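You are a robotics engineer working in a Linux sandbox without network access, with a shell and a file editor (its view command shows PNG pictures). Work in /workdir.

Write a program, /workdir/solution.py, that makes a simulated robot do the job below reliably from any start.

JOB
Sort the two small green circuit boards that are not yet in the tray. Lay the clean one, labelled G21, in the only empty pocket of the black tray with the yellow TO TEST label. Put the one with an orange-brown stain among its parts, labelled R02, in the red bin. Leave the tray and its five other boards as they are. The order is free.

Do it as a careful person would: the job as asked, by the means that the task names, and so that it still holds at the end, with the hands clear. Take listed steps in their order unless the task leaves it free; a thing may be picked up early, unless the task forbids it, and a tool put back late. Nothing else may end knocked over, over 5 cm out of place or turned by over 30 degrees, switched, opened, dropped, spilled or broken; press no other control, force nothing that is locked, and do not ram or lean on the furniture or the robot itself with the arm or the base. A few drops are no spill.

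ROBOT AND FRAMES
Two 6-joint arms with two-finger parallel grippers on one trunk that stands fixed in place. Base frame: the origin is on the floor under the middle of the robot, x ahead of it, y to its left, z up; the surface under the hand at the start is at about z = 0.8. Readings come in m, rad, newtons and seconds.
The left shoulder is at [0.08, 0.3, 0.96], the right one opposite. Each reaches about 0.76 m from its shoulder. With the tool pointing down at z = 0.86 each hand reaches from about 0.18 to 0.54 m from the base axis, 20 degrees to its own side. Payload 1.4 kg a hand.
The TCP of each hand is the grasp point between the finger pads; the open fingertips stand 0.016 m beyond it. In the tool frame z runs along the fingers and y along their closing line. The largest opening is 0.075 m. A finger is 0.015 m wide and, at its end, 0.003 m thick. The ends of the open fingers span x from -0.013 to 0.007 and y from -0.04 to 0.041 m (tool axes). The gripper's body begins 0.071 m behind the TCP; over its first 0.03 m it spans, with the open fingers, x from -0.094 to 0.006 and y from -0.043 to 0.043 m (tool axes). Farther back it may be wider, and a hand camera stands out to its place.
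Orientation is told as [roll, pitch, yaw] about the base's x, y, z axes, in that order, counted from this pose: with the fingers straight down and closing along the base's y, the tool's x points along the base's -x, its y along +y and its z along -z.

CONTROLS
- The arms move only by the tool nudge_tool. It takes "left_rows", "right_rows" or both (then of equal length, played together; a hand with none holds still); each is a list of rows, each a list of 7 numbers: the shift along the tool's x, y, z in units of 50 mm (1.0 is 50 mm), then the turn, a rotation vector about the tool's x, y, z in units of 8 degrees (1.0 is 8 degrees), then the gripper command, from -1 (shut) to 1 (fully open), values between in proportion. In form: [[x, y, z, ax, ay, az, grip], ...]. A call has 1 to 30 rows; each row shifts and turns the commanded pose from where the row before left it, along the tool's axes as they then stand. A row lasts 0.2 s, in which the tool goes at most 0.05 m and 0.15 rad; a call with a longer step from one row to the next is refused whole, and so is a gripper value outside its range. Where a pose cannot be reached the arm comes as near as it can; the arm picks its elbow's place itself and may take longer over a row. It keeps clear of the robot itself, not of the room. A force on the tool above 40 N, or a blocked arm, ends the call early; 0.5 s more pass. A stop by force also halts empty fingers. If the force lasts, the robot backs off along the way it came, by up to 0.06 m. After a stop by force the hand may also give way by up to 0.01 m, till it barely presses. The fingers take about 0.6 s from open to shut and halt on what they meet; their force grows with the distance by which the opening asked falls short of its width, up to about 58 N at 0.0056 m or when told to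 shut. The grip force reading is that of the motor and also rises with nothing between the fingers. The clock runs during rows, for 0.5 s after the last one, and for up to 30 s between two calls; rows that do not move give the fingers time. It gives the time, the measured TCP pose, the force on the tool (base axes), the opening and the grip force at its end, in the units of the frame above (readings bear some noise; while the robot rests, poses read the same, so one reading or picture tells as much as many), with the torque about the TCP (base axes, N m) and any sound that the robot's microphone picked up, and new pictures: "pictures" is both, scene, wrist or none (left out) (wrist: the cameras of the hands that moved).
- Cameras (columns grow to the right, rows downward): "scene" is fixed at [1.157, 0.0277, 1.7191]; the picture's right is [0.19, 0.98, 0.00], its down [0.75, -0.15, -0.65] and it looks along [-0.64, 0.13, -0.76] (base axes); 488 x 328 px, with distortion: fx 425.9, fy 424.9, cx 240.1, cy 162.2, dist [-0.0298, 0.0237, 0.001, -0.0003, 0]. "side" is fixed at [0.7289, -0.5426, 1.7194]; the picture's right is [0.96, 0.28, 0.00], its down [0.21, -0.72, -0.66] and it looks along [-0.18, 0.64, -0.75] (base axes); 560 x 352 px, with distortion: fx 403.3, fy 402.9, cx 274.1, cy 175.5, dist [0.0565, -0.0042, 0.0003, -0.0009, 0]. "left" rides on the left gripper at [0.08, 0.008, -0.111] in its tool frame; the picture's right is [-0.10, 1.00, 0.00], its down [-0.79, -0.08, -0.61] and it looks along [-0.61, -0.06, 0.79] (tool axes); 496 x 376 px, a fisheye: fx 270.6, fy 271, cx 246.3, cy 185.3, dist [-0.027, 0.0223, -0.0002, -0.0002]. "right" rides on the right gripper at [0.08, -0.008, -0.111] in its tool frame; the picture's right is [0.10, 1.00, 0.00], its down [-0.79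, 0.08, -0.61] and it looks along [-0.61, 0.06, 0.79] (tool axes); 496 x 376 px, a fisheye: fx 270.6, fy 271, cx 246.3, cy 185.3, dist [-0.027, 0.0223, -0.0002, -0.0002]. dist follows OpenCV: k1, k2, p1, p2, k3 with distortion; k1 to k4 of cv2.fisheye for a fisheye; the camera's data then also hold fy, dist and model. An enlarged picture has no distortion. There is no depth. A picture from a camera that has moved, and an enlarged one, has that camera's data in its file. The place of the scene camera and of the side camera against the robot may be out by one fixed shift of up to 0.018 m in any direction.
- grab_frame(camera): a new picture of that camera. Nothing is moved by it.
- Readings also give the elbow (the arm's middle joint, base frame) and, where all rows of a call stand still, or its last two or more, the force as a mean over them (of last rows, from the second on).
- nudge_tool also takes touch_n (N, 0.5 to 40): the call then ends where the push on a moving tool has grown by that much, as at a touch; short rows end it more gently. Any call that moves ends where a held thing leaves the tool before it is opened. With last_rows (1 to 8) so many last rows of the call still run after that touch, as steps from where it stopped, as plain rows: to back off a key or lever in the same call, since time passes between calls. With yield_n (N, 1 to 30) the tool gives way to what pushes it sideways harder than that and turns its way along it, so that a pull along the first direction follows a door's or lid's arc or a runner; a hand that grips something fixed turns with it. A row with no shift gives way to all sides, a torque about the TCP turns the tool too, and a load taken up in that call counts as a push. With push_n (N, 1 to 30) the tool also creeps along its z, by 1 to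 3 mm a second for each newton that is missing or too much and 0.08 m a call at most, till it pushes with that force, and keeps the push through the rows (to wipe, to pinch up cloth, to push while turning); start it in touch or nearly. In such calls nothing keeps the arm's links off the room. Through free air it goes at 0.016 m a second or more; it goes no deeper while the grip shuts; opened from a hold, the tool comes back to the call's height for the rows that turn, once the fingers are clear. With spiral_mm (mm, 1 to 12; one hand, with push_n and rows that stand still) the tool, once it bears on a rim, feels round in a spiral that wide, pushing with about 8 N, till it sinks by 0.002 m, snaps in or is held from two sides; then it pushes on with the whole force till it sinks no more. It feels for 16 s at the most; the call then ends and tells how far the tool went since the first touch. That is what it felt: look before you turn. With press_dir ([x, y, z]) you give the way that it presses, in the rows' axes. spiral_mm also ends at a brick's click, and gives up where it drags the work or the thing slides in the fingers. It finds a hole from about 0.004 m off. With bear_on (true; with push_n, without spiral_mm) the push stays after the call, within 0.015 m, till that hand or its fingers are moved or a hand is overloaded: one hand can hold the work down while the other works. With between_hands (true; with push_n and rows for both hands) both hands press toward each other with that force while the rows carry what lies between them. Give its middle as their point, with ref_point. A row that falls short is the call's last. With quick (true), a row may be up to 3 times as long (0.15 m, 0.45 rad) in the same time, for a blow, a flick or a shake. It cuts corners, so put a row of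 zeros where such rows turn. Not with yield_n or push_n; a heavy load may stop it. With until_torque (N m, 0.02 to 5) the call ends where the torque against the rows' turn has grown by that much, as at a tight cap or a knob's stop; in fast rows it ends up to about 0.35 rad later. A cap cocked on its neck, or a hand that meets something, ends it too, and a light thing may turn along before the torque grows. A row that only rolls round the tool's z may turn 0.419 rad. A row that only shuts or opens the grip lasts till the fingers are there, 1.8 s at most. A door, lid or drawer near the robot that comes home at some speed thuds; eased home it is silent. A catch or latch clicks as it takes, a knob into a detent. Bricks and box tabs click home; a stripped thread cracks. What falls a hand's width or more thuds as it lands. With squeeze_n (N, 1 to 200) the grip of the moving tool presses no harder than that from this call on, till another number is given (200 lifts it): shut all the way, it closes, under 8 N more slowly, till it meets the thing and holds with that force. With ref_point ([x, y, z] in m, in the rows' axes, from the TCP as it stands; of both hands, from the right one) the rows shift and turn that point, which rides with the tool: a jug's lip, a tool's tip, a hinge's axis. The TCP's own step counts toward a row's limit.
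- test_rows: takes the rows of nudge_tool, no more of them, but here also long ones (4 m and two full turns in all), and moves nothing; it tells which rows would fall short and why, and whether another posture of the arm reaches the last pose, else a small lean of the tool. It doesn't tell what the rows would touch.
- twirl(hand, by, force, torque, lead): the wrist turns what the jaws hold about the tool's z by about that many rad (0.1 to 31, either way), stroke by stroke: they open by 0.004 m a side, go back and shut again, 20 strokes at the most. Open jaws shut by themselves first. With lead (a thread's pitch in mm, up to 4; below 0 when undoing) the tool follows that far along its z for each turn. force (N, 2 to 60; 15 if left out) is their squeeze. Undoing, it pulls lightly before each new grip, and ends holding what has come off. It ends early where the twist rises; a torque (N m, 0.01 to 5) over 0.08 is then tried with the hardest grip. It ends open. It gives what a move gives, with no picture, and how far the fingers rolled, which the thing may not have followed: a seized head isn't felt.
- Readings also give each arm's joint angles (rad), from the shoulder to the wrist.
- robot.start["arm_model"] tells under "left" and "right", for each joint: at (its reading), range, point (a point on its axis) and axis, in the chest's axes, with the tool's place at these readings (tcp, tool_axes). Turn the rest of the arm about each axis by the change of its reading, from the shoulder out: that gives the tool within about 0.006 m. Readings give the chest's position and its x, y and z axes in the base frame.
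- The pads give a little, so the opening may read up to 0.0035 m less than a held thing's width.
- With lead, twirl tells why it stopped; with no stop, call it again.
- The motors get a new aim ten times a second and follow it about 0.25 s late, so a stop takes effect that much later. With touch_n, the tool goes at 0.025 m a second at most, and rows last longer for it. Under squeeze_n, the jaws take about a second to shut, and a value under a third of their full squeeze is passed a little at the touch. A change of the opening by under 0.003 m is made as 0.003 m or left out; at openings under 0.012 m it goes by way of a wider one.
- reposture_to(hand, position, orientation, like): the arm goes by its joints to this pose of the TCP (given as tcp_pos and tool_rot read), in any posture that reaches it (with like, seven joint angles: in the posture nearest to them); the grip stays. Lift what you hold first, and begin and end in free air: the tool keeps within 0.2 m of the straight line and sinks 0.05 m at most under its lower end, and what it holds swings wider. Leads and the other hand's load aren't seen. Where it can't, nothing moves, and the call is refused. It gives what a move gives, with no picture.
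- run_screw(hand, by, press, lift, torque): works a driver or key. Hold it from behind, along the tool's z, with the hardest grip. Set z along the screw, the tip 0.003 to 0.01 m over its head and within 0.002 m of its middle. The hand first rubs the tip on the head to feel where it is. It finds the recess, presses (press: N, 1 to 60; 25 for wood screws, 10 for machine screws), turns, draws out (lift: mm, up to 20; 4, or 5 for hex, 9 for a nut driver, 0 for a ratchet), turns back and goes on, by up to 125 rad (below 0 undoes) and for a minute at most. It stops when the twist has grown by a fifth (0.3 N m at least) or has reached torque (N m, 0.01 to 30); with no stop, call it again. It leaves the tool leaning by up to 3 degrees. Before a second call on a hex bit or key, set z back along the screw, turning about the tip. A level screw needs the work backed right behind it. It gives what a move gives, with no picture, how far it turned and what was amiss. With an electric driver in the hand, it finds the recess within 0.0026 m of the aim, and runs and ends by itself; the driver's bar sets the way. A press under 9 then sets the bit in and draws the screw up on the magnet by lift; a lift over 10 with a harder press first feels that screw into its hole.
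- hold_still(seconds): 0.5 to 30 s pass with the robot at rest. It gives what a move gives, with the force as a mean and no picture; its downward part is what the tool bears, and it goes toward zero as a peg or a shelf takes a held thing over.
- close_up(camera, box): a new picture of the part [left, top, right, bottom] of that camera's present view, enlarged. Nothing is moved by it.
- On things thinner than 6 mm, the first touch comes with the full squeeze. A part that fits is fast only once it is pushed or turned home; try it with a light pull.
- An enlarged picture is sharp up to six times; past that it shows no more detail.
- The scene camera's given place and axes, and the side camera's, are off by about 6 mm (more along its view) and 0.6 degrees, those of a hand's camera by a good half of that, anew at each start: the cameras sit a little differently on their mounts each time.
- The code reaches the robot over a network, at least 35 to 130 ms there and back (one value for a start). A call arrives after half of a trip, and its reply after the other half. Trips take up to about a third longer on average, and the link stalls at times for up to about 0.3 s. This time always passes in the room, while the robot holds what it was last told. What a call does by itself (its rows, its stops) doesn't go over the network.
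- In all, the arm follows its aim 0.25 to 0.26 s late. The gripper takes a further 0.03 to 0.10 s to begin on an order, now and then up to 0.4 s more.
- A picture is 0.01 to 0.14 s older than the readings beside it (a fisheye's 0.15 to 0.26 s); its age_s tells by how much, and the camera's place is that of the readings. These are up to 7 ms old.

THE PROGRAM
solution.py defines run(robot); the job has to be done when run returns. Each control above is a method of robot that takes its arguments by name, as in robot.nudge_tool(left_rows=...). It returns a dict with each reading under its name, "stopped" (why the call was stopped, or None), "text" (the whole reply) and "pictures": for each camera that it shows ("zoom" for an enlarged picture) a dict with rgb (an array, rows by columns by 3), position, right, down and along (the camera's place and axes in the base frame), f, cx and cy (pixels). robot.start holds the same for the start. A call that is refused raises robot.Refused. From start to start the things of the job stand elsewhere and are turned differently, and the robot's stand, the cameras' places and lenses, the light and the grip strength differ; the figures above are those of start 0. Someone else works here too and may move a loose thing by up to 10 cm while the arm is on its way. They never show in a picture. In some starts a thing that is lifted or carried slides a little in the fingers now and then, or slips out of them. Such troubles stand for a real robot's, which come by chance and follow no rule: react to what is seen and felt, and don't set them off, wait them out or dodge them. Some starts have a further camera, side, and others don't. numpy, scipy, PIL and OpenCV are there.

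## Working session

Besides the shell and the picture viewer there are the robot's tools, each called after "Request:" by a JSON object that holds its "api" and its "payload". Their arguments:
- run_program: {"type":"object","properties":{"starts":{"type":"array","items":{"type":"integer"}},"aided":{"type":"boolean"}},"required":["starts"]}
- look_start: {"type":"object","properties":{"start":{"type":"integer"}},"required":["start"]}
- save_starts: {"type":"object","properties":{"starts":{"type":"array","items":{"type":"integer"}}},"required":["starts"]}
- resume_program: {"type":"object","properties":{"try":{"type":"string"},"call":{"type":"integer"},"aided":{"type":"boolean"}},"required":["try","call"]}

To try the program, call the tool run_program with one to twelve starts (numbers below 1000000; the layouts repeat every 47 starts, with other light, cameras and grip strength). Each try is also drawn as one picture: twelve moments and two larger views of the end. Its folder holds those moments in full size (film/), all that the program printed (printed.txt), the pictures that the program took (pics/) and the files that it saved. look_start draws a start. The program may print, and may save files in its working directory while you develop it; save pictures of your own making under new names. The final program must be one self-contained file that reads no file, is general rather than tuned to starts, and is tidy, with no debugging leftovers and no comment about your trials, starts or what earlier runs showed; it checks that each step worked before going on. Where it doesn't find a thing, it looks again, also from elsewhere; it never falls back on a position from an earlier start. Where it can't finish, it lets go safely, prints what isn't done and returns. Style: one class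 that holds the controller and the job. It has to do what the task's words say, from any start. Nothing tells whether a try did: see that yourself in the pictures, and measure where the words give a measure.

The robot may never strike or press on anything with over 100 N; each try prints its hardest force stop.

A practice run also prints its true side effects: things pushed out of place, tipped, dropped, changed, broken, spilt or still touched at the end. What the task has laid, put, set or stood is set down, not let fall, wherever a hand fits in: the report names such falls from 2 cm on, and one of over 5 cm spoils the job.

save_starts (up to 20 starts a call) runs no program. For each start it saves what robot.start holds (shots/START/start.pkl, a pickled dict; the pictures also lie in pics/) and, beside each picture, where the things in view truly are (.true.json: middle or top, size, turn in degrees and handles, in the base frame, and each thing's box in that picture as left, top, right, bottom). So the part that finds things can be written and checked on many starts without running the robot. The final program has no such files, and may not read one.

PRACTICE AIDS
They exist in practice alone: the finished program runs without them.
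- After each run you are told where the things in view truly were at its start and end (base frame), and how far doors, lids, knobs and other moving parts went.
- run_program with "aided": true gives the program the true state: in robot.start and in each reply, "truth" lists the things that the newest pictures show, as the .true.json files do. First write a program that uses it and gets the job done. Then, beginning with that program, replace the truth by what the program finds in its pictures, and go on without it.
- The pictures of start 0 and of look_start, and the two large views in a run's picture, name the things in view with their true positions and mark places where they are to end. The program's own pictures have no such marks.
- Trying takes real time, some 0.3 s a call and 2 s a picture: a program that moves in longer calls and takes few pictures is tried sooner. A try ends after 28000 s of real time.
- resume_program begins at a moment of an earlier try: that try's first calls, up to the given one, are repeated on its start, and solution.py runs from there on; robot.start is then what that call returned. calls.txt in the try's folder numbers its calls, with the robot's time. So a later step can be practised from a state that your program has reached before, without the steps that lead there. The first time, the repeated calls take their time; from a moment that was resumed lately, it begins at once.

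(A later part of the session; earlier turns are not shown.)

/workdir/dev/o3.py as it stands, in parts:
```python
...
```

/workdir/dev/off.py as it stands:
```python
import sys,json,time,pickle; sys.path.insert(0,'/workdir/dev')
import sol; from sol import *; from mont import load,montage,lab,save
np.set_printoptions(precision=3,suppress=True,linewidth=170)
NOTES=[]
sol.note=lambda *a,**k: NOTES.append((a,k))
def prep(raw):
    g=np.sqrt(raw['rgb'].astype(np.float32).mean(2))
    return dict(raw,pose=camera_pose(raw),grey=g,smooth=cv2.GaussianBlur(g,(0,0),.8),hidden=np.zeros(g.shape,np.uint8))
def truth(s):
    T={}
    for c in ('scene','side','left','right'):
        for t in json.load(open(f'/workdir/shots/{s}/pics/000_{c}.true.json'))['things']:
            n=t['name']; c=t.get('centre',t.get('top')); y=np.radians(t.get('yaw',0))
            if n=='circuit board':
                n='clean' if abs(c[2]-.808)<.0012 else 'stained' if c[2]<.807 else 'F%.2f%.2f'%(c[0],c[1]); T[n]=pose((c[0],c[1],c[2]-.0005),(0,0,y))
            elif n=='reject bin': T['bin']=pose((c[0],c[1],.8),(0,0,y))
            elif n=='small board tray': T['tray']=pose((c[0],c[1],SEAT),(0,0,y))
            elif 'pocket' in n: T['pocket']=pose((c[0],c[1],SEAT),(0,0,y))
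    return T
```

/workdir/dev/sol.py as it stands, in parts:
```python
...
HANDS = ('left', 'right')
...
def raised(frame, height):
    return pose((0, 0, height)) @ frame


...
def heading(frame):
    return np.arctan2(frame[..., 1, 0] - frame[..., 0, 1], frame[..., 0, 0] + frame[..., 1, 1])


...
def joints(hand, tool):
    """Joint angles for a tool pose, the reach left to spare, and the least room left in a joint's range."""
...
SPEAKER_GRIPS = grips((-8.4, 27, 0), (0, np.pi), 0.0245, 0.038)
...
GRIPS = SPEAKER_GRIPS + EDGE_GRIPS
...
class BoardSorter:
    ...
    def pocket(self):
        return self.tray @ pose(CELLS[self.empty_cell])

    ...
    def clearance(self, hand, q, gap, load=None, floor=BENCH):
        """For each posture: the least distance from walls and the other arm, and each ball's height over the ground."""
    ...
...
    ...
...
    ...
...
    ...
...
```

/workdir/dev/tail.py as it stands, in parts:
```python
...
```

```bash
        middle = np.average(points, 0)

        def cost(q, tools):
            cameras = tools @ self.mount[hand]
            eyes = cameras[:, :3, 3]
            own, own_radii = body(hand, q, self.gap(hand))
            rays = points - eyes[:, None]
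            ranges = norm(rays, axis=-1)
            blocks = np.concatenate([own, np.broadcast_to(balls, own.shape)], 1) - eyes[:, None]
            along = rays @ np.swapaxes(blocks, 1, 2) / ranges[..., None]
            aside = np.sqrt(np.abs((blocks ** 2).sum(-1)[:, None] - along ** 2)) - np.r_[own_radii, radii]
            share = along / ranges[..., None]
            free = np.where((along > 0.04) & (share < 1), aside / np.maximum(share, .05), 1).min(-1)
            x, y, z = np.moveaxis(rays @ cameras[:, :3, :3], -1, 0)
            border = np.minimum(0.85 - np.abs(np.arctan2(x, z)), 0.63 - np.abs(np.arctan2(y, z))) * ranges
            span = norm(eyes - middle, axis=1)
            slant = np.arccos((eyes[:, 2] - middle[2]) / span)
            apart, height = self.clearance(hand, q, self.gap(hand), floor=floor)
            return (3 * (lack(np.maximum(free, 0), sizes, 0.6 * sizes) + lack(border, sizes, 0.02)).mean(1)
                    + ((span - distance) / 0.1) ** 2 + (slant / 0.5) ** 2
                    + lack(np.minimum(apart, height.min(-1)), 0.035, 0.006))

        return self.best_posture(hand, middle + (0, 0, 0.2), 0.1, cost)

    def grip_costs(self, hand, boards, grips):
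        """How awkward each grip is on each board pose; infinite where the arm cannot make it."""
        costs = np.full((len(boards), len(grips)), np.inf)
        for column, grip in enumerate(grips):
            q, reach, room = joints(hand, np.array([raised(boards @ grip.pose, height) for height in (0, HOVER)]))
            reach, room = reach.min(0), room.min(0)
            able = np.flatnonzero((reach > 0.003) & (room > 0.07))
            if len(able):
                apart, height = self.clearance(hand, q[:, able], grip.opening)
                apart = np.minimum(apart, height[..., :-2 * len(FINGER)].min(-1)).min(0)
                cost = (lack(reach[able], .035, .014) + lack(room[able], .3, .12) + lack(apart, .025, .009)
                        + (grip.lean / 0.6) ** 2)
                costs[able, column] = np.where(apart > 0.003, cost, np.inf)
        return costs

    def free_places(self, board):
        """Poses in which the board could lie on the bare bench, and how little each one is liked."""
        plane, cell = pose((0.5, 0.05, BENCH + FOOT)), 0.01
        grid = placed(plane, np.stack(np.meshgrid(np.arange(-25, 26), np.arange(-35, 36), 0), -1)[:, :, 0] * cell)
        here = norm(grid[..., :2] - board[:2, 3], axis=-1) < 0.07
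        bare = here.copy()
        for picture in self.overview.values():
            view, shown = plan_view(picture, picture['grey'], plane, (.255, .355), cell)
            bare |= shown & (view > 0.8 * np.percentile(view[shown], 70))
        room = cv2.distanceTransform(bare.astype(np.uint8), cv2.DIST_L2, 3) * cell
        for wall in self.walls():
            room = np.minimum(room, box_distance(grid, wall))
        if self.tray is not None:
            room = np.minimum(room, box_distance(grid, box(self.tray, (*-TRAY_HALF, -.1), (*TRAY_HALF, 0))))
        grid, room = grid[::4, ::4].reshape(-1, 3), room[::4, ::4].ravel()
        cost = lack(room, 0.09, 0.02) + lack(grid[:, 0], self.front + 0.06, 0.03) + norm(grid - board[:3, 3], axis=1) * 4
        usable = (room > 0.06) & (grid[:, 0] > self.front)
        yaws = np.radians(np.arange(0, 360, 15))
        places = pose(grid[usable, None], np.outer(yaws, (0, 0, 1))).reshape(-1, 4, 4)
        return places, np.repeat(cost[usable], len(yaws))

    def plan_clean(self, board):
        """The hand and grip to take the clean board with, and a place to lay it first if it needs another grip."""
        seating = self.grip_costs('right', self.pocket()[None], SPEAKER_GRIPS)[0]
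        final = [grip for grip, cost in zip(SPEAKER_GRIPS, seating) if cost < np.inf]
        if not final:
            raise RuntimeError('the pocket is out of reach')
        seating = seating[seating < np.inf]
        direct = self.grip_costs('right', board[None], final)[0] + seating
        plans = [(direct.min() - 4, 'right', final[direct.argmin()], None)]
        if direct.min() > seating.min() + 4:
            places, cost = self.free_places(board)
            cost += (self.grip_costs('right', places, final) + seating).min(1)
            best = [i for i in np.argsort(cost)[:150] if cost[i] < np.inf]
            for hand in HANDS if best else ():
                total = (self.grip_costs(hand, board[None], GRIPS) + self.grip_costs(hand, places[best], GRIPS)
                         + cost[best, None])
                place, grip = np.unravel_index(total.argmin(), total.shape)
                plans.append((total.min(), hand, GRIPS[grip], places[best[place]]))
        cost, hand, grip, place = min(plans, key=lambda plan: plan[0])
        note('plan', costs=[plan[0] for plan in plans], hand=hand, grip=describe(grip), place=place)  #DBG
        if cost == np.inf:
            raise RuntimeError('no grip reaches the clean board')
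        return hand, grip, place

    def release_posture(self, hand):
        """The posture that holds the board lowest in the bin, with a clear way in and out."""
        frame, load = self.bin()[0], self.load[hand]

        def cost(q, tools):
            board = tools @ load
            inside = (BIN_HALF - np.abs(placed(inv(frame) @ board, CORNERS)[..., :2])).min((1, 2))
            apart, height = self.clearance(hand, lifted(q, np.linspace(0, BIN_SWING, 6)[:, None]),
                                           self.gap(hand) + LET_GO, load, BENCH + BIN_FLOOR)
            return ((board[:, 2, 3] - BENCH) / 0.012 + (tilt(board) / 0.7) ** 2 + lack(inside, 0.024, 0.004)
                    + lack(apart.min(0), 0.018, 0.003) + lack(height.min((0, 2)), 0.003, 0.002))

        q = self.best_posture(hand, frame[:3, 3] + (0, 0, 0.08), 0.04, cost)
        board = links(hand, q)[2] @ load
        note('release', z=board[2, 3] - BENCH - BIN_FLOOR - FOOT, tilt=np.degrees(tilt(board)), apart=self.clearance(hand, lifted(q, np.linspace(0, BIN_SWING, 12)), self.gap(hand) + LET_GO, load)[0].min(), inside=(BIN_HALF - np.abs(placed(inv(frame) @ board, CORNERS)[..., :2])).min())  #DBG
        if (np.abs((inv(frame) @ board)[:2, 3]) > BIN_HALF - 0.035).any():
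            raise RuntimeError('the bin is out of reach')
        return q

    # ------------------------------------------------------------ seeing

    def eye(self, camera):
        """Where the camera is, corrected by what has been learnt of its mounting."""
        if camera in HANDS:
            return self.tool(camera) @ pose(self.correction[camera]) @ self.mount[camera]
        return pose(self.correction[camera]) @ camera_pose(self.lenses[camera])

    def picture(self, camera, centre=None, radius=0.075):
        """A new picture, of the whole view or enlarged round the centre."""
        if centre is None:
            raw = self.robot.grab_frame(camera=camera)['pictures'][camera]
        else:
            lens = dict(self.lenses[camera], pose=self.eye(camera))
            size = np.array(lens['rgb'].shape[1::-1])
            pixel, half = project(lens, centre), max(radius * lens['f'] / norm(centre - lens['pose'][:3, 3]), 20)
            corners = np.r_[np.clip(pixel - half, 0, size - 30), np.clip(pixel + half, 30, size)]
            raw = self.robot.close_up(camera=camera, box=corners.astype(int).tolist())['pictures']['zoom']
        grey = np.sqrt(raw['rgb'].astype(np.float32).mean(2))
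        picture = dict(raw, pose=self.eye(camera), grey=grey, smooth=cv2.GaussianBlur(grey, (0, 0), .8),
                       hidden=np.zeros(grey.shape, np.uint8))
        if camera in HANDS:
            picture['tool'] = camera_pose(raw) @ inv(self.mount[camera])
            picture['pose'] = picture['tool'] @ pose(self.correction[camera]) @ self.mount[camera]
            picture = behind_fingers(picture, picture['tool'], self.gap(camera))
        return picture

    def look_out(self, hand):
        """A picture by the hand's camera; the fingers in it tell how that camera sits on its mount."""
        picture = self.picture(hand)
        shift, share = fit_fingers(picture, self.gap(hand))
        note('fingers', hand=hand, share=share, correction=(self.correction[hand] - shift) * 1e3)  #DBG
        if share > max(self.trust[hand], 0.45):
            self.correction[hand] -= shift
            self.trust[hand] = share
            picture['pose'] = picture['tool'] @ pose(self.correction[hand]) @ self.mount[hand]
        return picture

    def look_down(self, hand, centre, half):
        """Hold the hand's camera high over a patch of the bench and take a picture."""
        self.park(other(hand))
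        points = np.array([(centre[0] + i * half, centre[1] + j * half, SEAT) for i in (-1, 0, 1) for j in (-1, 0, 1)])
        self.travel(hand, self.viewpoint(hand, points, 0.03, 0.2 + half, SKYLINE),
                    SKYLINE if self.tool(hand)[2, 3] > SKYLINE else BENCH)
        return self.look_out(hand)

    def survey(self):
        """Take in the bench through the fixed cameras, with the arms out of the way."""
        for hand in HANDS:
            self.park(hand)
        self.overview = {camera: self.picture(camera) for camera in self.fixed}
        self.bins = {camera: fit for camera, fit in zip(self.fixed, map(fit_bin, self.overview.values())) if fit} or self.bins
        for spot in () if self.bins else SCAN:
            hand = 'left' if spot[1] >= 0 else 'right'
            fit = fit_bin(self.look_down(hand, spot, 0.1))
            if fit:
                self.bins = {hand: fit}
                break

    def sightings(self, camera, picture, plane, half, wanted):
        """The boards in the picture that pass the test, each confirmed in an enlarged picture."""
        for score, guess in search_boards(picture, plane, half, cell=2.5 * MM, count=9):
            if score > 0.58 and wanted(picture, guess):
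                close = self.picture(camera, guess[:3, 3])
                board = find_board(close, guess, 0.012, 18)
                if board is not None:
                    yield close, board

    def levelled(self, picture, board):
        """Undo the error in the hand's attitude that makes a level thing appear tilted."""
        turn = np.cross(board[:3, 2], (0, 0, 1))
        return moved(picture['tool'], np.r_[0, 0, 0, turn]) @ inv(picture['tool']) @ board

    def find_tray(self):
        """Find the tray by its five boards, and with them the empty pocket."""
        seen = [onto_height(picture, board, SEAT)[:2, 3] for picture in self.overview.values()
                for score, board in search_boards(picture, *WORKSPACE, cell=2.5 * MM, count=9)
                if score > 0.75 and lies_in_tray(picture, board)]
        spots = [np.mean(seen, 0)] * bool(seen) + list(SCAN[::-1])
        for _ in range(len(spots) + 2):
            if not spots:
                break
            spot = spots.pop(0)
            hand = 'right' if spot[1] < 0.1 else 'left'
            picture = self.look_down(hand, spot, 0.1)
            boards = [board for _, board in self.sightings(hand, picture, pose((*spot, SEAT)), (.2, .2), lies_in_tray)]
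            layout = tray_layout(boards)
            note('tray', spot=spot, n=len(boards), layout=layout and layout[0], cell=layout and layout[1])  #DBG
            if layout:
                self.tray, self.empty_cell = level(self.levelled(picture, layout[0]), SEAT), layout[1]
                note('tray', tray=self.tray, z=self.levelled(picture, layout[0])[2, 3], error=against('small board tray', self.tray))  #DBG
                self.front = min(self.front, self.tray[0, 3] - TRAY_HALF[0] + 0.04)
                return
            if boards:
                spots.insert(0, np.mean([board[:2, 3] for board in boards], 0))
        raise RuntimeError('the tray with its five boards is not to be seen')

    def belongs_to_tray(self, board):
        return self.tray is not None and any(near(level(board, SEAT), self.tray @ pose(cell), 0.028, 15)
                                             for i, cell in enumerate(CELLS) if i != self.empty_cell)

    def spot_from_afar(self, camera, picture, stained):
        """Where a fixed camera sees the stained or the clean board on the bench, or None."""
        def wanted(view, board):
            return not lies_in_tray(view, board) and (stain_strength(view, board) > (0.03 if stained else 0.08)) == stained

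        for close, board in self.sightings(camera, picture, *WORKSPACE, wanted):
            note('afar', camera=camera, stain=stain_strength(close, board))  #DBG
            if (stain_strength(close, board) > STAIN) == stained:
                return onto_height(close, board, BENCH + FOOT + (0 if stained else 3 * MM))
        return None

    def locate(self, stained):
        """Find the stained or the clean board, and correct the fixed cameras by where it truly lies."""
        self.survey()
        rough = {camera: self.spot_from_afar(camera, picture, stained) for camera, picture in self.overview.items()}
        rough = {camera: board for camera, board in rough.items() if board is not None}
        spots = [(np.mean([board[:2, 3] for board in rough.values()], 0), 0.035)] if rough else []
        spots += [(self.last_seen[stained][:2, 3], 0.06)] if stained in self.last_seen else []
        for spot, half in spots + [(spot, 0.1) for spot in SCAN]:
            hand = 'left' if spot[1] > (-0.1 if stained else 0.03) else 'right'
            picture = self.look_down(hand, spot, half)
            for close, board in self.sightings(hand, picture, pose((*spot, BENCH + 0.015)), (.18, .18),
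                                               lambda _, guess: not self.belongs_to_tray(guess)):
                note('close', stain=stain_strength(close, board), board=board)  #DBG
                if (stain_strength(close, board) > STAIN) == stained:
                    if tilt(board) < np.radians(8):
                        board = self.levelled(close, board)
                        self.anchor(rough, board, stained)
                    note('located', board=board, error=against('circuit board', board), bin=against('reject bin', self.bin()[0]))  #DBG
                    self.last_seen[stained] = board
                    return board
        raise RuntimeError('the board is not to be seen')

    def anchor(self, rough, board, stained):
        """Shift the fixed cameras so that they see the board where the hand's camera does."""
        for camera, seen in rough.items():
            again = find_board(self.picture(camera, seen[:3, 3]), seen, 0.012, 9)
            if again is not None and near(level(board, seen[2, 3]), seen, 0.07, 8):
                shift = pose((*(board - seen)[:2, 3], 0))
                note('anchor', camera=camera, shift=shift[:2, 3] * 1e3)  #DBG
                self.correction[camera] += shift[:3, 3]
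                self.trust[camera] = 1
                self.overview[camera]['pose'] = self.eye(camera)
                if camera in self.bins:
                    self.bins[camera] = (shift @ self.bins[camera][0], self.bins[camera][1])

    def see_board(self, hand, guess, distance=0.015):
        """The board close to the hand, as that hand's camera sees it."""
        picture = self.picture(hand, guess[:3, 3], 0.06 + distance)
        board = find_board(picture, guess, distance, 12)
        if board is None:
            raise RuntimeError('the board is not where it was')
        return self.tool(hand) @ inv(picture['tool']) @ board

    def bin_has_moved(self):
        changed = False
        for camera in [camera for camera in self.fixed if camera in self.bins]:
            fit = fit_bin(self.picture(camera), self.bins[camera][0])
            if fit:
                self.bins, changed = {camera: fit}, True
        return changed

    def bin_holds_board(self):
        frame = self.bin()[0]
        for camera in self.fixed + ['left']:
            if camera in HANDS:
                self.look_down(camera, frame[:2, 3], 0.05)
            picture = self.picture(camera, frame[:3, 3] + (0, 0, BIN_TOP / 2), 0.17)
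            area = green_area(picture, self.bins[camera][0] if camera in self.bins else frame)
            note('green', camera=camera, area=area * 1e6)  #DBG
            if area > 5e-4:
                return True
        return False

    def read_pocket(self, picture, tray):
        """The tray's pose in the picture of the watching hand, from the boards in its filled cells."""
        filled = {i: find_board(picture, tray @ pose(cell), 0.025, 9) for i, cell in enumerate(CELLS)
                  if i != self.empty_cell and within(picture, project(picture, placed(tray, [cell])))}
        filled = {i: board for i, board in filled.items() if board is not None}
        if len(filled) < 2:
            self.tray = None if self.load['right'] is None else self.tray
            raise RuntimeError('the tray is not where it was')
        tray = tray_pose(filled)
        note('cells', rest={i: ((inv(tray) @ b)[:3, 3] - CELLS[i]) * 1e3 for i, b in filled.items()})  #DBG
        return tray

    # ------------------------------------------------------------ handling

    def pick(self, hand, board, grip):
        """Bring the fingers round the board by sight, close them, and lift it."""
        self.park(other(hand))
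        self.set_jaws(hand, grip.opening)
        self.travel(hand, joints(hand, raised(board @ grip.pose, HOVER))[0])
        if self.trust[hand] < 0.8:
            self.look_out(hand)
        board = self.see_board(hand, board, 0.03)
        slack = (grip.opening - grip.width) / 2
        down = False
        for _ in range(8):
            if self.grip_costs(hand, level(board, board[2, 3])[None], [grip])[0, 0] == np.inf and not down:
                note('tight')  #DBG
            error = step_between(board @ grip.pose, self.tool(hand))
            aside = np.abs(error[:3] @ (board @ grip.pose)[:3, :2] * (0, 1)).max(), norm(error[:2])
            height = error[:3] @ board[:3, 2]
            note('pick', error=error, height=height * 1e3, true=true_board(self.tool(hand)))  #DBG
            centred = aside[0] < slack - 0.003 and aside[1] < 0.006 and norm(error[3:]) < np.radians(4)
            if down and centred and (height < 0.001 or down > 2 and height < 0.003):
                break
            if centred and height < 0.016:
                self.rise(hand, -height - (0.004 if not down else 0.002))
                down += 1
            else:
                if down:
                    self.rise(hand, 0.014)
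                self.settle(hand, raised(board @ grip.pose, 0.011))
                down = 0
            board = self.see_board(hand, board)
        else:
            raise RuntimeError('the fingers do not come to lie round the board')
        self.set_jaws(hand, 0)
        note('closed', gap=self.gap(hand) * 1e3, force=self.state[hand + '_grasp_force'])  #DBG
        if not -0.004 < self.gap(hand) - grip.width < 0.005:
            raise RuntimeError('the fingers missed the board')
        self.grip[hand], self.load[hand] = grip, inv(self.tool(hand)) @ board
        self.rise(hand, HOVER - 0.005)
        self.check_load(hand)

    def check_load(self, hand):
        """Measure how the board lies in the fingers."""
        board = self.see_board(hand, self.tool(hand) @ self.load[hand])
        self.load[hand] = inv(self.tool(hand)) @ board
        note('load', off=step_between(np.eye(4), self.grip[hand].pose @ self.load[hand]), gap=self.gap(hand) * 1e3)  #DBG

    def let_go(self, hand, play=LET_GO):
        self.load[hand] = None
        self.set_jaws(hand, self.gap(hand) + play)

    def lay_down(self, hand, place):
        """Set the held board down on the bench."""
        self.travel(hand, joints(hand, raised(place @ inv(self.load[hand]), HOVER))[0])
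        self.check_load(hand)
        self.settle(hand, raised(place @ inv(self.load[hand]), 0.012), 3)
        self.rise(hand, -0.016)
        self.let_go(hand)
        self.rise(hand, HOVER)

    def watch_pocket(self):
        """Put the left hand's camera where it sees the pocket and the boards next to it."""
        pocket = self.pocket()
        chips = np.concatenate([placed(raised(pocket, height), np.c_[CHIPS[:, :2], CHIPS[:, 4]]) for height in (0, HOVER)])
        neighbours = placed(self.tray, [cell for i, cell in enumerate(CELLS) if i != self.empty_cell])
        neighbours = neighbours[np.argsort(norm(neighbours - pocket[:3, 3], axis=1))[:3]]
        sizes = np.r_[[0.012] * len(chips), [0.035] * 3]
        self.travel('left', self.viewpoint('left', np.r_[chips, neighbours], sizes, 0.22, BENCH + 0.06))

    def insert(self):
        """Lower the board into the pocket step by step, as the left hand's camera guides it, and let go."""
        hand = 'right'
        self.travel(hand, joints(hand, raised(self.pocket() @ inv(self.load[hand]), HOVER))[0])
        self.check_load(hand)
        self.watch_pocket()
        tray, cell = self.tray, pose(CELLS[self.empty_cell])
        pocket_to_hand = inv(self.pocket())
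        for _ in range(30):
            picture = self.picture('left', placed(tray, [CELLS[self.empty_cell] * .6])[0], 0.13)
            tray = self.read_pocket(picture, tray)
            guess = tray @ cell @ pocket_to_hand @ self.tool(hand)
            board = find_board(behind_fingers(picture, guess, self.gap(hand), 5), guess @ self.load[hand], 0.02, 12)
            if board is None:
                raise RuntimeError('the held board is not to be seen over the pocket')
            offset = inv(tray @ cell) @ board
            pocket_to_hand = offset @ inv(self.tool(hand) @ self.load[hand])
            corners = placed(offset, CORNERS) - CORNERS
            astray, lowest, highest = np.abs(corners[:, :2]).max(), corners[:, 2].min(), corners[:, 2].max()
            note('insert', offset=step_between(np.eye(4), offset), astray=astray * 1e3, low=lowest * 1e3, high=highest * 1e3, true=true_board(self.tool(hand), 'feed tray free pocket'))  #DBG
            if astray < 3.2 * MM and lowest < 1.2 * MM and highest < 4 * MM:
                break
            if lowest > 0.035:
                height = 0.025 if astray < 0.008 else HOVER - 0.005
            elif astray < (1.6 if lowest > 0.006 else 2.8) * MM and highest - lowest < 4 * MM:
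                height = max(offset[2, 3] - 0.006, -0.001) if lowest < 0.014 else 0.011
            else:
                height = 0.011
            self.settle(hand, inv(pocket_to_hand) @ pose((0, 0, height)) @ inv(self.load[hand]), 4 if height > 0.008 else 2)
        else:
            raise RuntimeError('the board does not go into the pocket')
        self.let_go(hand, 0.008)
        self.rise(hand, HOVER)
        return tray

    def is_seated(self, tray):
        """Whether the left hand's camera sees the board lie flat in the pocket."""
        picture = self.picture('left', placed(tray, [CELLS[self.empty_cell] * .6])[0], 0.13)
        pocket = self.read_pocket(picture, tray) @ pose(CELLS[self.empty_cell])
        board = find_board(picture, pocket, 0.015, 12)
        if board is None:
            return False
        corners = np.abs(placed(inv(pocket) @ board, CORNERS) - CORNERS)
        note('seated', offset=step_between(np.eye(4), inv(pocket) @ board), worst=corners.max(0) * 1e3)  #DBG
        return corners[:, :2].max() < 4.5 * MM and corners[:, 2].max() < 3 * MM

    def clear_hands(self):
        """Set down whatever is held, and take both hands away."""
        for hand in HANDS:
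            if self.load[hand] is not None:
                self.park(other(hand))
                places, cost = self.free_places(self.tool(hand) @ self.load[hand])
                cost += self.grip_costs(hand, places, [self.grip[hand]])[:, 0]
                self.lay_down(hand, places[cost.argmin()])
        for hand in HANDS:
            if self.opening[hand] == 0:
                self.let_go(hand)
            if self.tool(hand)[2, 3] < SEAT + HOVER:
                self.rise(hand, HOVER)
            self.park(hand)
            if self.opening[hand] < WIDEST:
                self.set_jaws(hand, WIDEST)

    # ------------------------------------------------------------ the job

    def discard_stained(self):
        """One go at putting the stained board in the bin; tells whether it is there."""
        if True in self.last_seen and self.bin_holds_board():
            return True
        board = self.locate(True)
        self.front = min(self.front, board[0, 3])
        costs = self.grip_costs('left', board[None], GRIPS)[0] + [2 * (grip.width < 0.04) for grip in GRIPS]
        note('grip', cost=costs.min(), grip=describe(GRIPS[costs.argmin()]))  #DBG
        if costs.min() == np.inf:
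            raise RuntimeError('no grip reaches the stained board')
        self.pick('left', board, GRIPS[costs.argmin()])
        for _ in range(3):
            posture = self.release_posture('left')
            self.travel('left', lifted(posture, BIN_SWING))
            if not self.bin_has_moved():
                break
        self.follow('left', [posture])
        note('released', true=true_board(self.tool('left'), 'reject bin'), lead=step_between(self.tool('left'), self.command['left']))  #DBG
        self.let_go('left')
        self.follow('left', [lifted(posture, BIN_SWING)])
        self.clear_hands()
        return self.bin_holds_board()

    def seat_clean(self):
        """One go at the clean board: into the pocket, or to where it can be gripped for that; tells whether it is in."""
        board = self.locate(False)
        if near(level(board, SEAT), self.pocket(), 0.015, 10):
            self.park('right')
            self.watch_pocket()
            if self.is_seated(self.tray):
                return True
        hand, grip, place = self.plan_clean(board)
        self.pick(hand, board, grip)
        if place is not None:
            self.lay_down(hand, place)
            return False
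        return self.is_seated(self.insert())

    def attempt(self, step):
        try:
            return step()
        except (RuntimeError, self.robot.Refused) as trouble:
            print(f'Trouble: {trouble}.')
            return False

    def work_on(self, stained):
        self.stained = stained
        if self.tray is None:
            self.survey()
            self.find_tray()
        return self.discard_stained() if stained else self.seat_clean()

    def run(self):
        for hand in HANDS:
            self.attempt(lambda: self.follow(hand, [lifted(self.posture(hand), 0.3)]))
        for stained, job in ((True, 'The stained board is not in the red bin.'),
                             (False, 'The clean board is not in its pocket.')):
            for _ in range(8):
                done = self.attempt(lambda: self.work_on(stained))
                self.attempt(self.clear_hands)
                if done:
                    break
            else:
                print('Not done:', job)


def run(robot):
    BoardSorter(robot).run()
E
python - <<'E'
s=open('sol.py').read()
c=open('ctl.txt').read()
a=c.index("        tools = pose(centre + self.random.normal(size=(12000"); b=c.index("        q = self.random.uniform(JOINT_LOW")
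c=c[:a]+c[b:]
s=s.replace('#CONTROLLER\n',c)
s=s.replace("SQUEEZE = 22\nWIDEST = 0.075\n","""SKYLINE = BENCH + 0.14          # nothing within reach stands taller
SQUEEZE = 22
WIDEST = 0.075
LET_GO = 0.012                  # how much the jaws open to let go
BIN_SWING = 0.3                 # swing of the shoulder that takes a hand out of the bin
STAIN = 0.06
SCAN = np.array([(x, y) for y in (0.3, 0.1, -0.1, -0.3) for x in (0.42, 0.62)])
""")
s=s.replace("GRIPS = SPEAKER_GRIPS + EDGE_GRIPS\n","""GRIPS = SPEAKER_GRIPS + EDGE_GRIPS
PARKED = {'left': pose((0.25, 0.47, 1.02), (0, 0, 0.7)) @ about('y', np.pi - 0.2),
          'right': pose((0.25, -0.47, 1.02), (0, 0, -0.7)) @ about('y', np.pi - 0.2)}
WORKSPACE = pose((0.57, 0, BENCH + 0.015)), (0.37, 0.55)
""")
s=s.replace("def links(hand, q):","def other(hand):\n    return 'left' if hand == 'right' else 'right'\n\n\ndef links(hand, q):")
s=s.replace("def plan_view(picture","""def behind_fingers(picture, tool, gap, margin=3):
    \"\"\"The picture with what the fingers at that tool pose cover marked as hidden.\"\"\"
    mask = painted(picture['hidden'].shape, [project(picture, placed(tool, shape)) for shape in finger_shapes(gap)])
    return dict(picture, hidden=picture['hidden'] | cv2.dilate(mask, np.ones((2 * margin + 1,) * 2)))


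def plan_view(picture""")
s=s.replace('''def fit_bin(picture):
    """The red bin's pose and how clearly its low end shows, or None."""''','''def fit_bin(picture, known=None):
    """The red bin's pose and how clearly its low end shows; None if it is not seen, or still at the known pose."""''')
s=s.replace("""    return (pose((x[0], x[1], BENCH), (0, 0, x[2] * 8)), best - other) if best > 0.6 else None
""","""    if best < 0.6 or known is not None and best < score((*known[:2, 3], heading(known) / 8)) + 0.1:
        return None
    return pose((x[0], x[1], BENCH), (0, 0, x[2] * 8)), best - flipped


def green_area(picture, frame):
    \"\"\"How much of what shows in the mouth of the bin at that pose is a board's green.\"\"\"
    x, y = BIN_HALF - 0.01
    mouth = placed(frame, [(i * x, j * y, BIN_TOP if j > 0 else BIN_LIP) for i in (-1, 1) for j in (-1, 1)])
    red, green, blue = np.moveaxis(cv2.GaussianBlur(picture['rgb'], (0, 0), 2).astype(float), -1, 0)
    pixels = (green > 0.85 * red) & (green > 1.15 * blue) & (painted(green.shape, [project(picture, mouth)]) > 0)
    return pixels.sum() * (norm(picture['pose'][:3, 3] - frame[:3, 3]) / picture['f']) ** 2
""").replace("(best, x), (other, _) = sorted","(best, x), (flipped, _) = sorted").replace("other=other)","flipped=flipped)")
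s=s.replace("Sighting = namedtuple('Sighting', 'pose stained in_tray')\n","")
s=s.replace("""    out = pose(turn=step[..., 3:]) @ frame""","""    out = pose(turn=step[..., 3:]) @ frame""")
open('sol.py','w').write(s)
E
cat > tail.py <<'E'
import pickle as _pickle, time as _time, traceback as _tb
_LOG=[]; _NOTES=open('notes.txt','w'); _TRUTH={}; _T0=_time.time()
def _fmt(v):
    if isinstance(v,np.ndarray) and v.shape==(4,4): return '<%.4f %.4f %.4f y%.1f t%.1f>'%(*v[:3,3],np.degrees(heading(v)),np.degrees(tilt(v)))
    if isinstance(v,np.ndarray) and v.shape==(6,): return '(%.1f %.1f %.1f|%.1f %.1f %.1f)'%(*v[:3]*1e3,*np.degrees(v[3:]))
    if isinstance(v,np.ndarray): return '['+' '.join('%.3g'%x for x in v.ravel())+']'
    if isinstance(v,(float,np.floating)): return '%.3g'%v
    if isinstance(v,dict): return '{'+' '.join(f'{k}:{_fmt(x)}' for k,x in v.items())+'}'
    if isinstance(v,(list,tuple)): return '['+' '.join(map(_fmt,v))+']'
    return str(v)
def note(tag,**k):
    if 'q' in k: k['q']=list(np.round(k['q'],2))
    _NOTES.write(f'{len(_LOG):3d} {tag} '+' '.join(f'{a}={_fmt(b)}' for a,b in k.items() if b is not None)+'\n'); _NOTES.flush()
def describe(g): return ('speaker' if g.width<.04 else 'edge')+'%+d lean %d'%(round(np.degrees(heading(g.pose@about('y',g.lean)@about('x',np.pi)))),round(np.degrees(g.lean)))
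def _things(name): return [pose(t.get('centre',t.get('top')),(0,0,np.radians(t.get('yaw',0)))) for t in _TRUTH.get('now',[]) if t['name']==name]
def against(name,T):
    L=_things(name)
    return step_between(min(L,key=lambda a:norm(a[:2,3]-T[:2,3])),T) if L else None
def true_board(T,rel=None):
    L=[t for t in _TRUTH.get('now',[]) if t['name']=='circuit board']
    if not L: return None
    t=min(L,key=lambda t:norm(np.array(t['centre'])-T[:3,3])); c=np.array(t['centre'])
    if rel and _things(rel): c=(inv(_things(rel)[0])@np.r_[c,1])[:3]
    return '%s y%s t%s'%((c*1e3).round(1),t['yaw'],t['tilt'])
class _Proxy:
    def __init__(s,r): s._r=r; s.start=r.start; s.Refused=r.Refused; _LOG.append(('start',{},r.start)); _TRUTH['now']=r.start.get('truth') or []
    def __getattr__(s,n):
        def f(**k):
            o=getattr(s._r,n)(**k); _LOG.append((n,k,o))
            if o.get('truth'): _TRUTH['now']=o['truth']
            if 'heard' in o.get('text',''): note('HEARD',text=[l for l in o['text'].split('\n') if 'heard' in l])
            return o
        return f
_print=print
def print(*a):
    note('PRINT',text=' '.join(map(str,a))); _print(len(_LOG),*a)
def run(robot):
    try: BoardSorter(_Proxy(robot)).run()
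    except Exception: note('CRASH',text=_tb.format_exc()); raise
    finally:
        _pickle.dump(_LOG,open('log.pkl','wb')); _print('calls',len(_LOG),'pictures',sum(bool(o.get('pictures')) for _,_,o in _LOG),'real %.0f s'%(_time.time()-_T0),'cpu %.0f'%_time.process_time())
E
cat > o3.py <<'E'
from off import *
sol.describe=lambda g:('speaker' if g.width<.04 else 'edge')+'%+d lean %d'%(round(np.degrees(heading(g.pose@about('y',g.lean)@about('x',np.pi)))),round(np.degrees(g.lean)))
class R:
    Refused=KeyError
def make(s):
    d=load(s); T=truth(s); r=R(); r.start=d; b=BoardSorter(r); b.state=dict(d)
    b.overview={c:prep(d['pictures'][c]) for c in b.fixed}; b.bins={'scene':(T['bin'],1)}; b.tray=T['tray']; b.empty_cell=int(np.argmin(norm(placed(b.tray,CELLS)-T['pocket'][:3,3],axis=1)))
    b.front=min(T['stained'][0,3],b.tray[0,3]-TRAY_HALF[0]+.04)
    def put(h,t):
        b.command[h]=t; b.state[h+'_tcp_pos']=t[:3,3]; b.state[h+'_tool_rot']=Rotation.from_matrix((t@about('y',np.pi))[:3,:3]).as_euler('xyz')
    b.put=put; b.follow=lambda h,p:put(h,links(h,np.array(p[-1]))[2])
    for h in HANDS: put(h,PARKED[h])
    return b,T
def last(tag): return [k for a,k in NOTES if a[0]==tag][-1]
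if __name__=='__main__':
  print(joints('left',PARKED['left']))
  for s in map(int,sys.argv[1:]) if sys.argv[1:] else range(34):
    b,T=make(s); t0=time.time()
    c=b.grip_costs('left',T['stained'][None],GRIPS)[0]+[2*(g.width<.04) for g in GRIPS]; g=GRIPS[c.argmin()]
    b.travel('left',joints('left',raised(T['stained']@g.pose,HOVER))[0]); b.load['left']=inv(g.pose); b.state['left_finger_gap']=g.width
    q=b.release_posture('left'); r=last('release'); b.travel('left',lifted(q,BIN_SWING)); tr=last('travel'); b.load['left']=None; b.park('left'); t1=time.time()
    out=f"{s:2d} R02 {c.min():.1f} {sol.describe(g)} drop {r['z']*1e3:.0f} t{r['tilt']:.0f} ap{r['apart']*1e3:.0f} in{r['inside']*1e3:.0f} room{tr['room']*1e3:.0f} | "
    try:
        h,g,place=b.plan_clean(T['clean']); p=last('plan'); out+=f"{np.round(p['costs'],1)} {h} {sol.describe(g)} {None if place is None else (place[:2,3].round(2),round(np.degrees(heading(place))))}"
    except RuntimeError as e: out+=str(e)
    print(out,f'{t1-t0:.1f} {time.time()-t1:.1f}',flush=True)
E
python o3.py
```

```text
(array([-0.729, -0.07 ,  1.718,  1.294,  1.565, -0.028]), np.float64(0.13463289609638485), np.float64(0.24240275202288153))
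 0 R02 0.0 edge-90 lean 0 drop 39 t39 ap15 in31 room30 | [inf 6.6 inf] left edge-90 lean 40 (array([0.53, 0.06]), 180) 5.5 0.7
 1 R02 0.0 edge+90 lean 0 drop 42 t40 ap17 in30 room21 | [inf 5.1 5.1] left edge-90 lean 40 (array([ 0.57, -0.02]), -150) 5.6 0.6
 2 R02 0.0 edge-90 lean 0 drop 50 t47 ap16 in33 room29 | [7.1 5.8 3.9] right edge-90 lean 40 (array([ 0.49, -0.06]), -135) 4.7 0.6
 3 R02 0.0 edge-90 lean 0 drop 24 t27 ap16 in36 room26 | [-4.] right speaker+0 lean 0 None 5.3 0.0
 4 R02 0.0 edge+90 lean 5 drop 23 t23 ap17 in31 room25 | [ inf  9.2 10.2] left speaker+180 lean 45 (array([ 0.41, -0.02]), -105) 6.0 0.7
 5 R02 0.0 edge+90 lean 0 drop 125 t69 ap17 in27 room49 | [-1.3] right speaker+0 lean 40 None 4.6 0.0
 6 R02 1.7 edge+90 lean 40 drop 25 t11 ap17 in30 room13 | [inf 1.2 1.8] left edge+90 lean 0 (array([0.41, 0.06]), 150) 5.2 0.7
 7 R02 0.0 edge+90 lean 0 drop 24 t28 ap17 in35 room24 | [-3.8] right speaker+0 lean 10 None 5.7 0.0
 8 R02 2.2 edge-90 lean -10 drop 25 t30 ap15 in29 room21 | [inf 2.5 6.6] left edge+90 lean 30 (array([0.45, 0.02]), 135) 5.6 0.7
 9 R02 0.8 edge-90 lean 30 drop 117 t37 ap18 in26 room23 | no grip reaches the clean board 4.3 0.0
10 R02 0.0 edge+90 lean 0 drop 49 t45 ap17 in32 room21 | [-4.] right speaker+0 lean 0 None 4.6 0.0
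11 R02 0.0 edge+90 lean 0 drop 109 t61 ap17 in43 room50 | [inf 2.3 5.2] left speaker+180 lean 20 (array([0.41, 0.06]), -120) 4.5 0.9
12 R02 0.0 edge-90 lean 0 drop 132 t67 ap17 in26 room44 | [-3.3] right speaker+0 lean 20 None 4.4 0.0
13 R02 0.0 edge+90 lean 5 drop 31 t29 ap17 in34 room27 | no grip reaches the clean board 5.1 0.6
14 R02 0.1 edge-90 lean 10 drop 25 t20 ap16 in32 room30 | [inf 0.9 0.6] right speaker+180 lean 0 (array([ 0.45, -0.02]), 135) 5.4 1.0
15 R02 0.0 edge-90 lean 0 drop 24 t28 ap15 in25 room29 | [inf 5.6 5.8] left edge+90 lean 40 (array([0.45, 0.02]), 135) 5.6 0.8
16 R02 0.1 edge-90 lean 10 drop 36 t27 ap17 in28 room33 | [-3.4] right speaker+0 lean 15 None 4.9 0.0
17 R02 0.9 edge+90 lean 30 drop 42 t24 ap16 in29 room27 | [inf 6.2 inf] left edge+90 lean 0 (array([0.49, 0.06]), 165) 4.7 0.2
18 R02 0.2 edge-90 lean 15 drop 103 t49 ap18 in36 room32 | [ inf 12.7  inf] left edge-90 lean 45 (array([ 0.57, -0.02]), -150) 5.1 0.1
19 R02 0.0 edge-90 lean 0 drop 58 t27 ap18 in26 room22 | [-3.2] right speaker+0 lean 20 None 5.7 0.0
20 R02 0.0 edge+90 lean 0 drop 93 t67 ap16 in32 room19 | no grip reaches the clean board 5.6 0.6
21 R02 0.0 edge+90 lean 0 drop 91 t53 ap17 in38 room26 | [inf 3.2 2.5] right edge-90 lean 20 (array([ 0.49, -0.06]), -135) 5.5 0.7
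22 R02 0.0 edge+90 lean 0 drop 32 t33 ap16 in35 room33 | [inf 0.2 0.1] right speaker+180 lean 0 (array([ 0.37, -0.02]), -30) 5.7 1.6
23 R02 0.0 edge+90 lean 0 drop 21 t26 ap16 in31 room25 | [-2.5] right speaker+0 lean 30 None 6.0 0.0
24 R02 0.0 edge-90 lean 0 drop 57 t50 ap17 in32 room27 | [-3.3] right speaker+0 lean 20 None 6.0 0.0
25 R02 0.0 edge-90 lean 5 drop 19 t19 ap16 in29 room26 | [inf 2.3 inf] left speaker+0 lean 20 (array([0.45, 0.06]), -135) 6.0 0.6
26 R02 0.0 edge-90 lean 0 drop 117 t60 ap17 in24 room50 | [inf 2.4 4.1] left speaker+0 lean 25 (array([0.49, 0.02]), 165) 5.3 0.9
27 R02 0.0 edge+90 lean 0 drop 42 t42 ap16 in34 room31 | [inf 4.9 3.7] right edge-90 lean 25 (array([ 0.45, -0.02]), -135) 5.6 0.7
28 R02 0.0 edge-90 lean 0 drop 75 t48 ap16 in27 room27 | [inf 1.4 1.5] left edge+90 lean 10 (array([0.45, 0.02]), 120) 5.3 0.7
29 R02 0.0 edge-90 lean 0 drop 33 t34 ap16 in34 room23 | no grip reaches the clean board 5.5 0.7
30 R02 0.0 edge-90 lean 0 drop 62 t45 ap18 in29 room46 | [inf 0.5 1. ] left speaker+0 lean 10 (array([0.41, 0.02]), 135) 4.5 1.2
31 R02 0.0 edge+90 lean 0 drop 22 t27 ap17 in33 room25 | [-4.] right speaker+0 lean 0 None 4.8 0.0
32 R02 0.0 edge+90 lean 0 drop 27 t32 ap16 in28 room21 | [inf 8.5 inf] left speaker+180 lean 45 (array([0.45, 0.02]), -105) 4.2 0.6
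33 R02 0.0 edge+90 lean 0 drop 20 t26 ap16 in29 room29 | [-2.4] right speaker+0 lean 30 None 5.0 0.0
```

```bash
cd /workdir/dev; python - <<'E'
s=open('sol.py').read()
a=s.index("    def plan_clean(self, board):"); b=s.index("    def release_posture(self, hand):")
s=s[:a]+'''    def plan_clean(self, board):
        """The hand and grip to take the clean board with, and a place to lay it first if it needs another grip."""
        seating = np.full(len(GRIPS), np.inf)
        seating[:len(SPEAKER_GRIPS)] = self.grip_costs('right', self.pocket()[None], SPEAKER_GRIPS)[0]
        if seating.min() == np.inf:
            raise RuntimeError('the pocket is out of reach')
        taking = {hand: self.grip_costs(hand, board[None], GRIPS)[0] for hand in HANDS}
        direct = taking['right'] + seating
        plans = [(direct.min(), 'right', GRIPS[direct.argmin()], None)]
        places, dislike = self.free_places(board)
        if direct.min() > seating.min() + REGRIP and len(places):
            laying = {hand: self.grip_costs(hand, places, GRIPS) for hand in HANDS}
            onward = (laying['right'] + seating).min(1) + dislike + REGRIP
            for hand in HANDS:
                further = (laying[hand] + onward[:, None]).min(0)
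                onward = np.minimum(onward, (laying[hand] + further).min(1) + dislike + REGRIP)
            for hand in HANDS:
                total = taking[hand] + laying[hand] + onward[:, None]
                place, grip = np.unravel_index(total.argmin(), total.shape)
                plans.append((total.min(), hand, GRIPS[grip], places[place]))
        cost, hand, grip, place = min(plans, key=lambda plan: plan[0])
        note('plan', costs=[plan[0] for plan in plans], hand=hand, grip=describe(grip), place=place, n=len(places))  #DBG
        if cost == np.inf:
            raise RuntimeError('no grip reaches the clean board')
        return hand, grip, place

'''+s[b:]
s=s.replace("STAIN = 0.06\n","REGRIP = 3                      # what a further grip costs in a plan\nSTAIN = 0.06\n")
open('sol.py','w').write(s)
E
cat > o4.py <<'E'
from o3 import *
for s in map(int,sys.argv[1:]) if sys.argv[1:] else range(34):
    b,T=make(s); t1=time.time(); board=T['clean']; out=f'{s:2d} '
    try:
        for k in range(4):
            h,g,place=b.plan_clean(board); p=last('plan'); out+=f"{min(p['costs']):.1f} n{p['n']} {h[0]} {sol.describe(g)} "
            if place is None: break
            out+=f"-> {place[:2,3].round(2)} {round(np.degrees(heading(place)))} | "; board=place
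    except RuntimeError as e: out+=str(e)+str(last('plan')['n'])
    print(out,f'{time.time()-t1:.1f}s',flush=True)
E
python o4.py 0 1 2 4 5 9 13 15 17 18 20 29 32
```

```text
 0 9.6 n1512 l edge-90 lean 40 -> [0.53 0.06] 180 | 2.7 n1512 r speaker+0 lean 40  3.0s
 1 8.1 n1512 l edge-90 lean 40 -> [ 0.57 -0.02] -150 | 2.1 n1512 r speaker+0 lean 35  2.9s
 2 6.9 n1608 r edge-90 lean 40 -> [ 0.49 -0.06] -135 | 0.7 n1608 r speaker+0 lean 20  2.7s
 4 12.2 n1032 l speaker+180 lean 45 -> [ 0.41 -0.02] -105 | 0.2 n1032 r speaker+0 lean 10  1.9s
 5 2.7 n1752 r speaker+0 lean 40  0.0s
 9 no grip reaches the clean board456 0.2s
13 no grip reaches the clean board1128 2.0s
15 8.6 n1656 l edge+90 lean 40 -> [0.45 0.02] 135 | 1.6 n1656 r speaker+0 lean 30  4.3s
17 9.2 n504 l edge+90 lean 0 -> [0.49 0.06] 165 | 2.1 n408 r speaker+0 lean 35  1.0s
18 15.7 n840 l edge-90 lean 45 -> [ 0.57 -0.02] -150 | 2.1 n744 r speaker+0 lean 35  0.8s
20 13.6 n1680 r speaker+180 lean 45 -> [ 0.49 -0.06] 60 | 4.3 n1536 r speaker+180 lean 10 -> [ 0.49 -0.06] 120 | 0.7 n1536 r speaker+0 lean 20  6.6s
29 no grip reaches the clean board1632 3.3s
32 11.5 n984 l speaker+180 lean 45 -> [0.45 0.02] -105 | 2.6 n936 r speaker+0 lean 20  2.4s
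```

```bash
cd /workdir/dev; cat > o5.py <<'E'
from o3 import *
for s in map(int,sys.argv[1:]):
    b,T=make(s); board=T['clean']; print(s,board[:3,3],np.degrees(heading(board)).round())
    for h in HANDS:
        for g in GRIPS:
            q,reach,room=joints(h,np.array([raised(board@g.pose,z) for z in (0,HOVER)]))
            if reach.max()>-.035 and np.degrees(g.lean)>34:
                ap,he=b.clearance(h,q,g.opening); print('  ',h,sol.describe(g),(reach*1e3).round(),room.round(2),(ap*1e3).round(),(he[...,:-24].min(-1)*1e3).round())
E
python o5.py 9 13 29 18
```

```text
9 [0.699 0.079 0.808] -139.0
   left edge-90 lean 40 [-33. -42.] [-0.11 -0.11] [60. 64.] [ 4. 49.]
   left edge-90 lean 45 [-15. -23.] [-0.11 -0.11] [50. 53.] [-8. 39.]
13 [0.646 0.005 0.808] -143.0
   left edge-90 lean 35 [-28. -38.] [-0.11 -0.11] [34. 57.] [18. 64.]
   left edge-90 lean 40 [ -9. -18.] [-0.11 -0.11] [34. 54.] [ 7. 54.]
   left edge-90 lean 45 [10.  1.] [0.28 0.03] [45. 49.] [21. 71.]
   right speaker+0 lean 40 [-19. -28.] [-0.11 -0.11] [-15.  -4.] [-3. 38.]
   right speaker+0 lean 45 [ 2. -7.] [ 0.05 -0.11] [-16.  -4.] [-9. 21.]
29 [ 0.622 -0.079  0.808] -44.0
   left speaker+180 lean 40 [-20. -30.] [-0.11 -0.11] [99. 98.] [10. 57.]
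   left speaker+180 lean 45 [ 0. -8.] [-0.06 -0.11] [107. 101.] [12. 47.]
   right edge-90 lean 35 [24. 14.] [0.51 0.35] [-11.  33.] [11. 60.]
   right edge-90 lean 40 [44. 34.] [0.72 0.62] [-15.  20.] [-2. 47.]
   right edge-90 lean 45 [63. 54.] [0.89 0.81] [-18.   7.] [-14.  34.]
18 [0.661 0.011 0.808] -113.0
   left edge-90 lean 35 [-27. -37.] [-0.11 -0.11] [88. 93.] [19. 65.]
   left edge-90 lean 40 [ -6. -15.] [-0.11 -0.11] [82. 92.] [ 8. 56.]
   left edge-90 lean 45 [15.  7.] [0.37 0.21] [86. 91.] [21. 71.]
```

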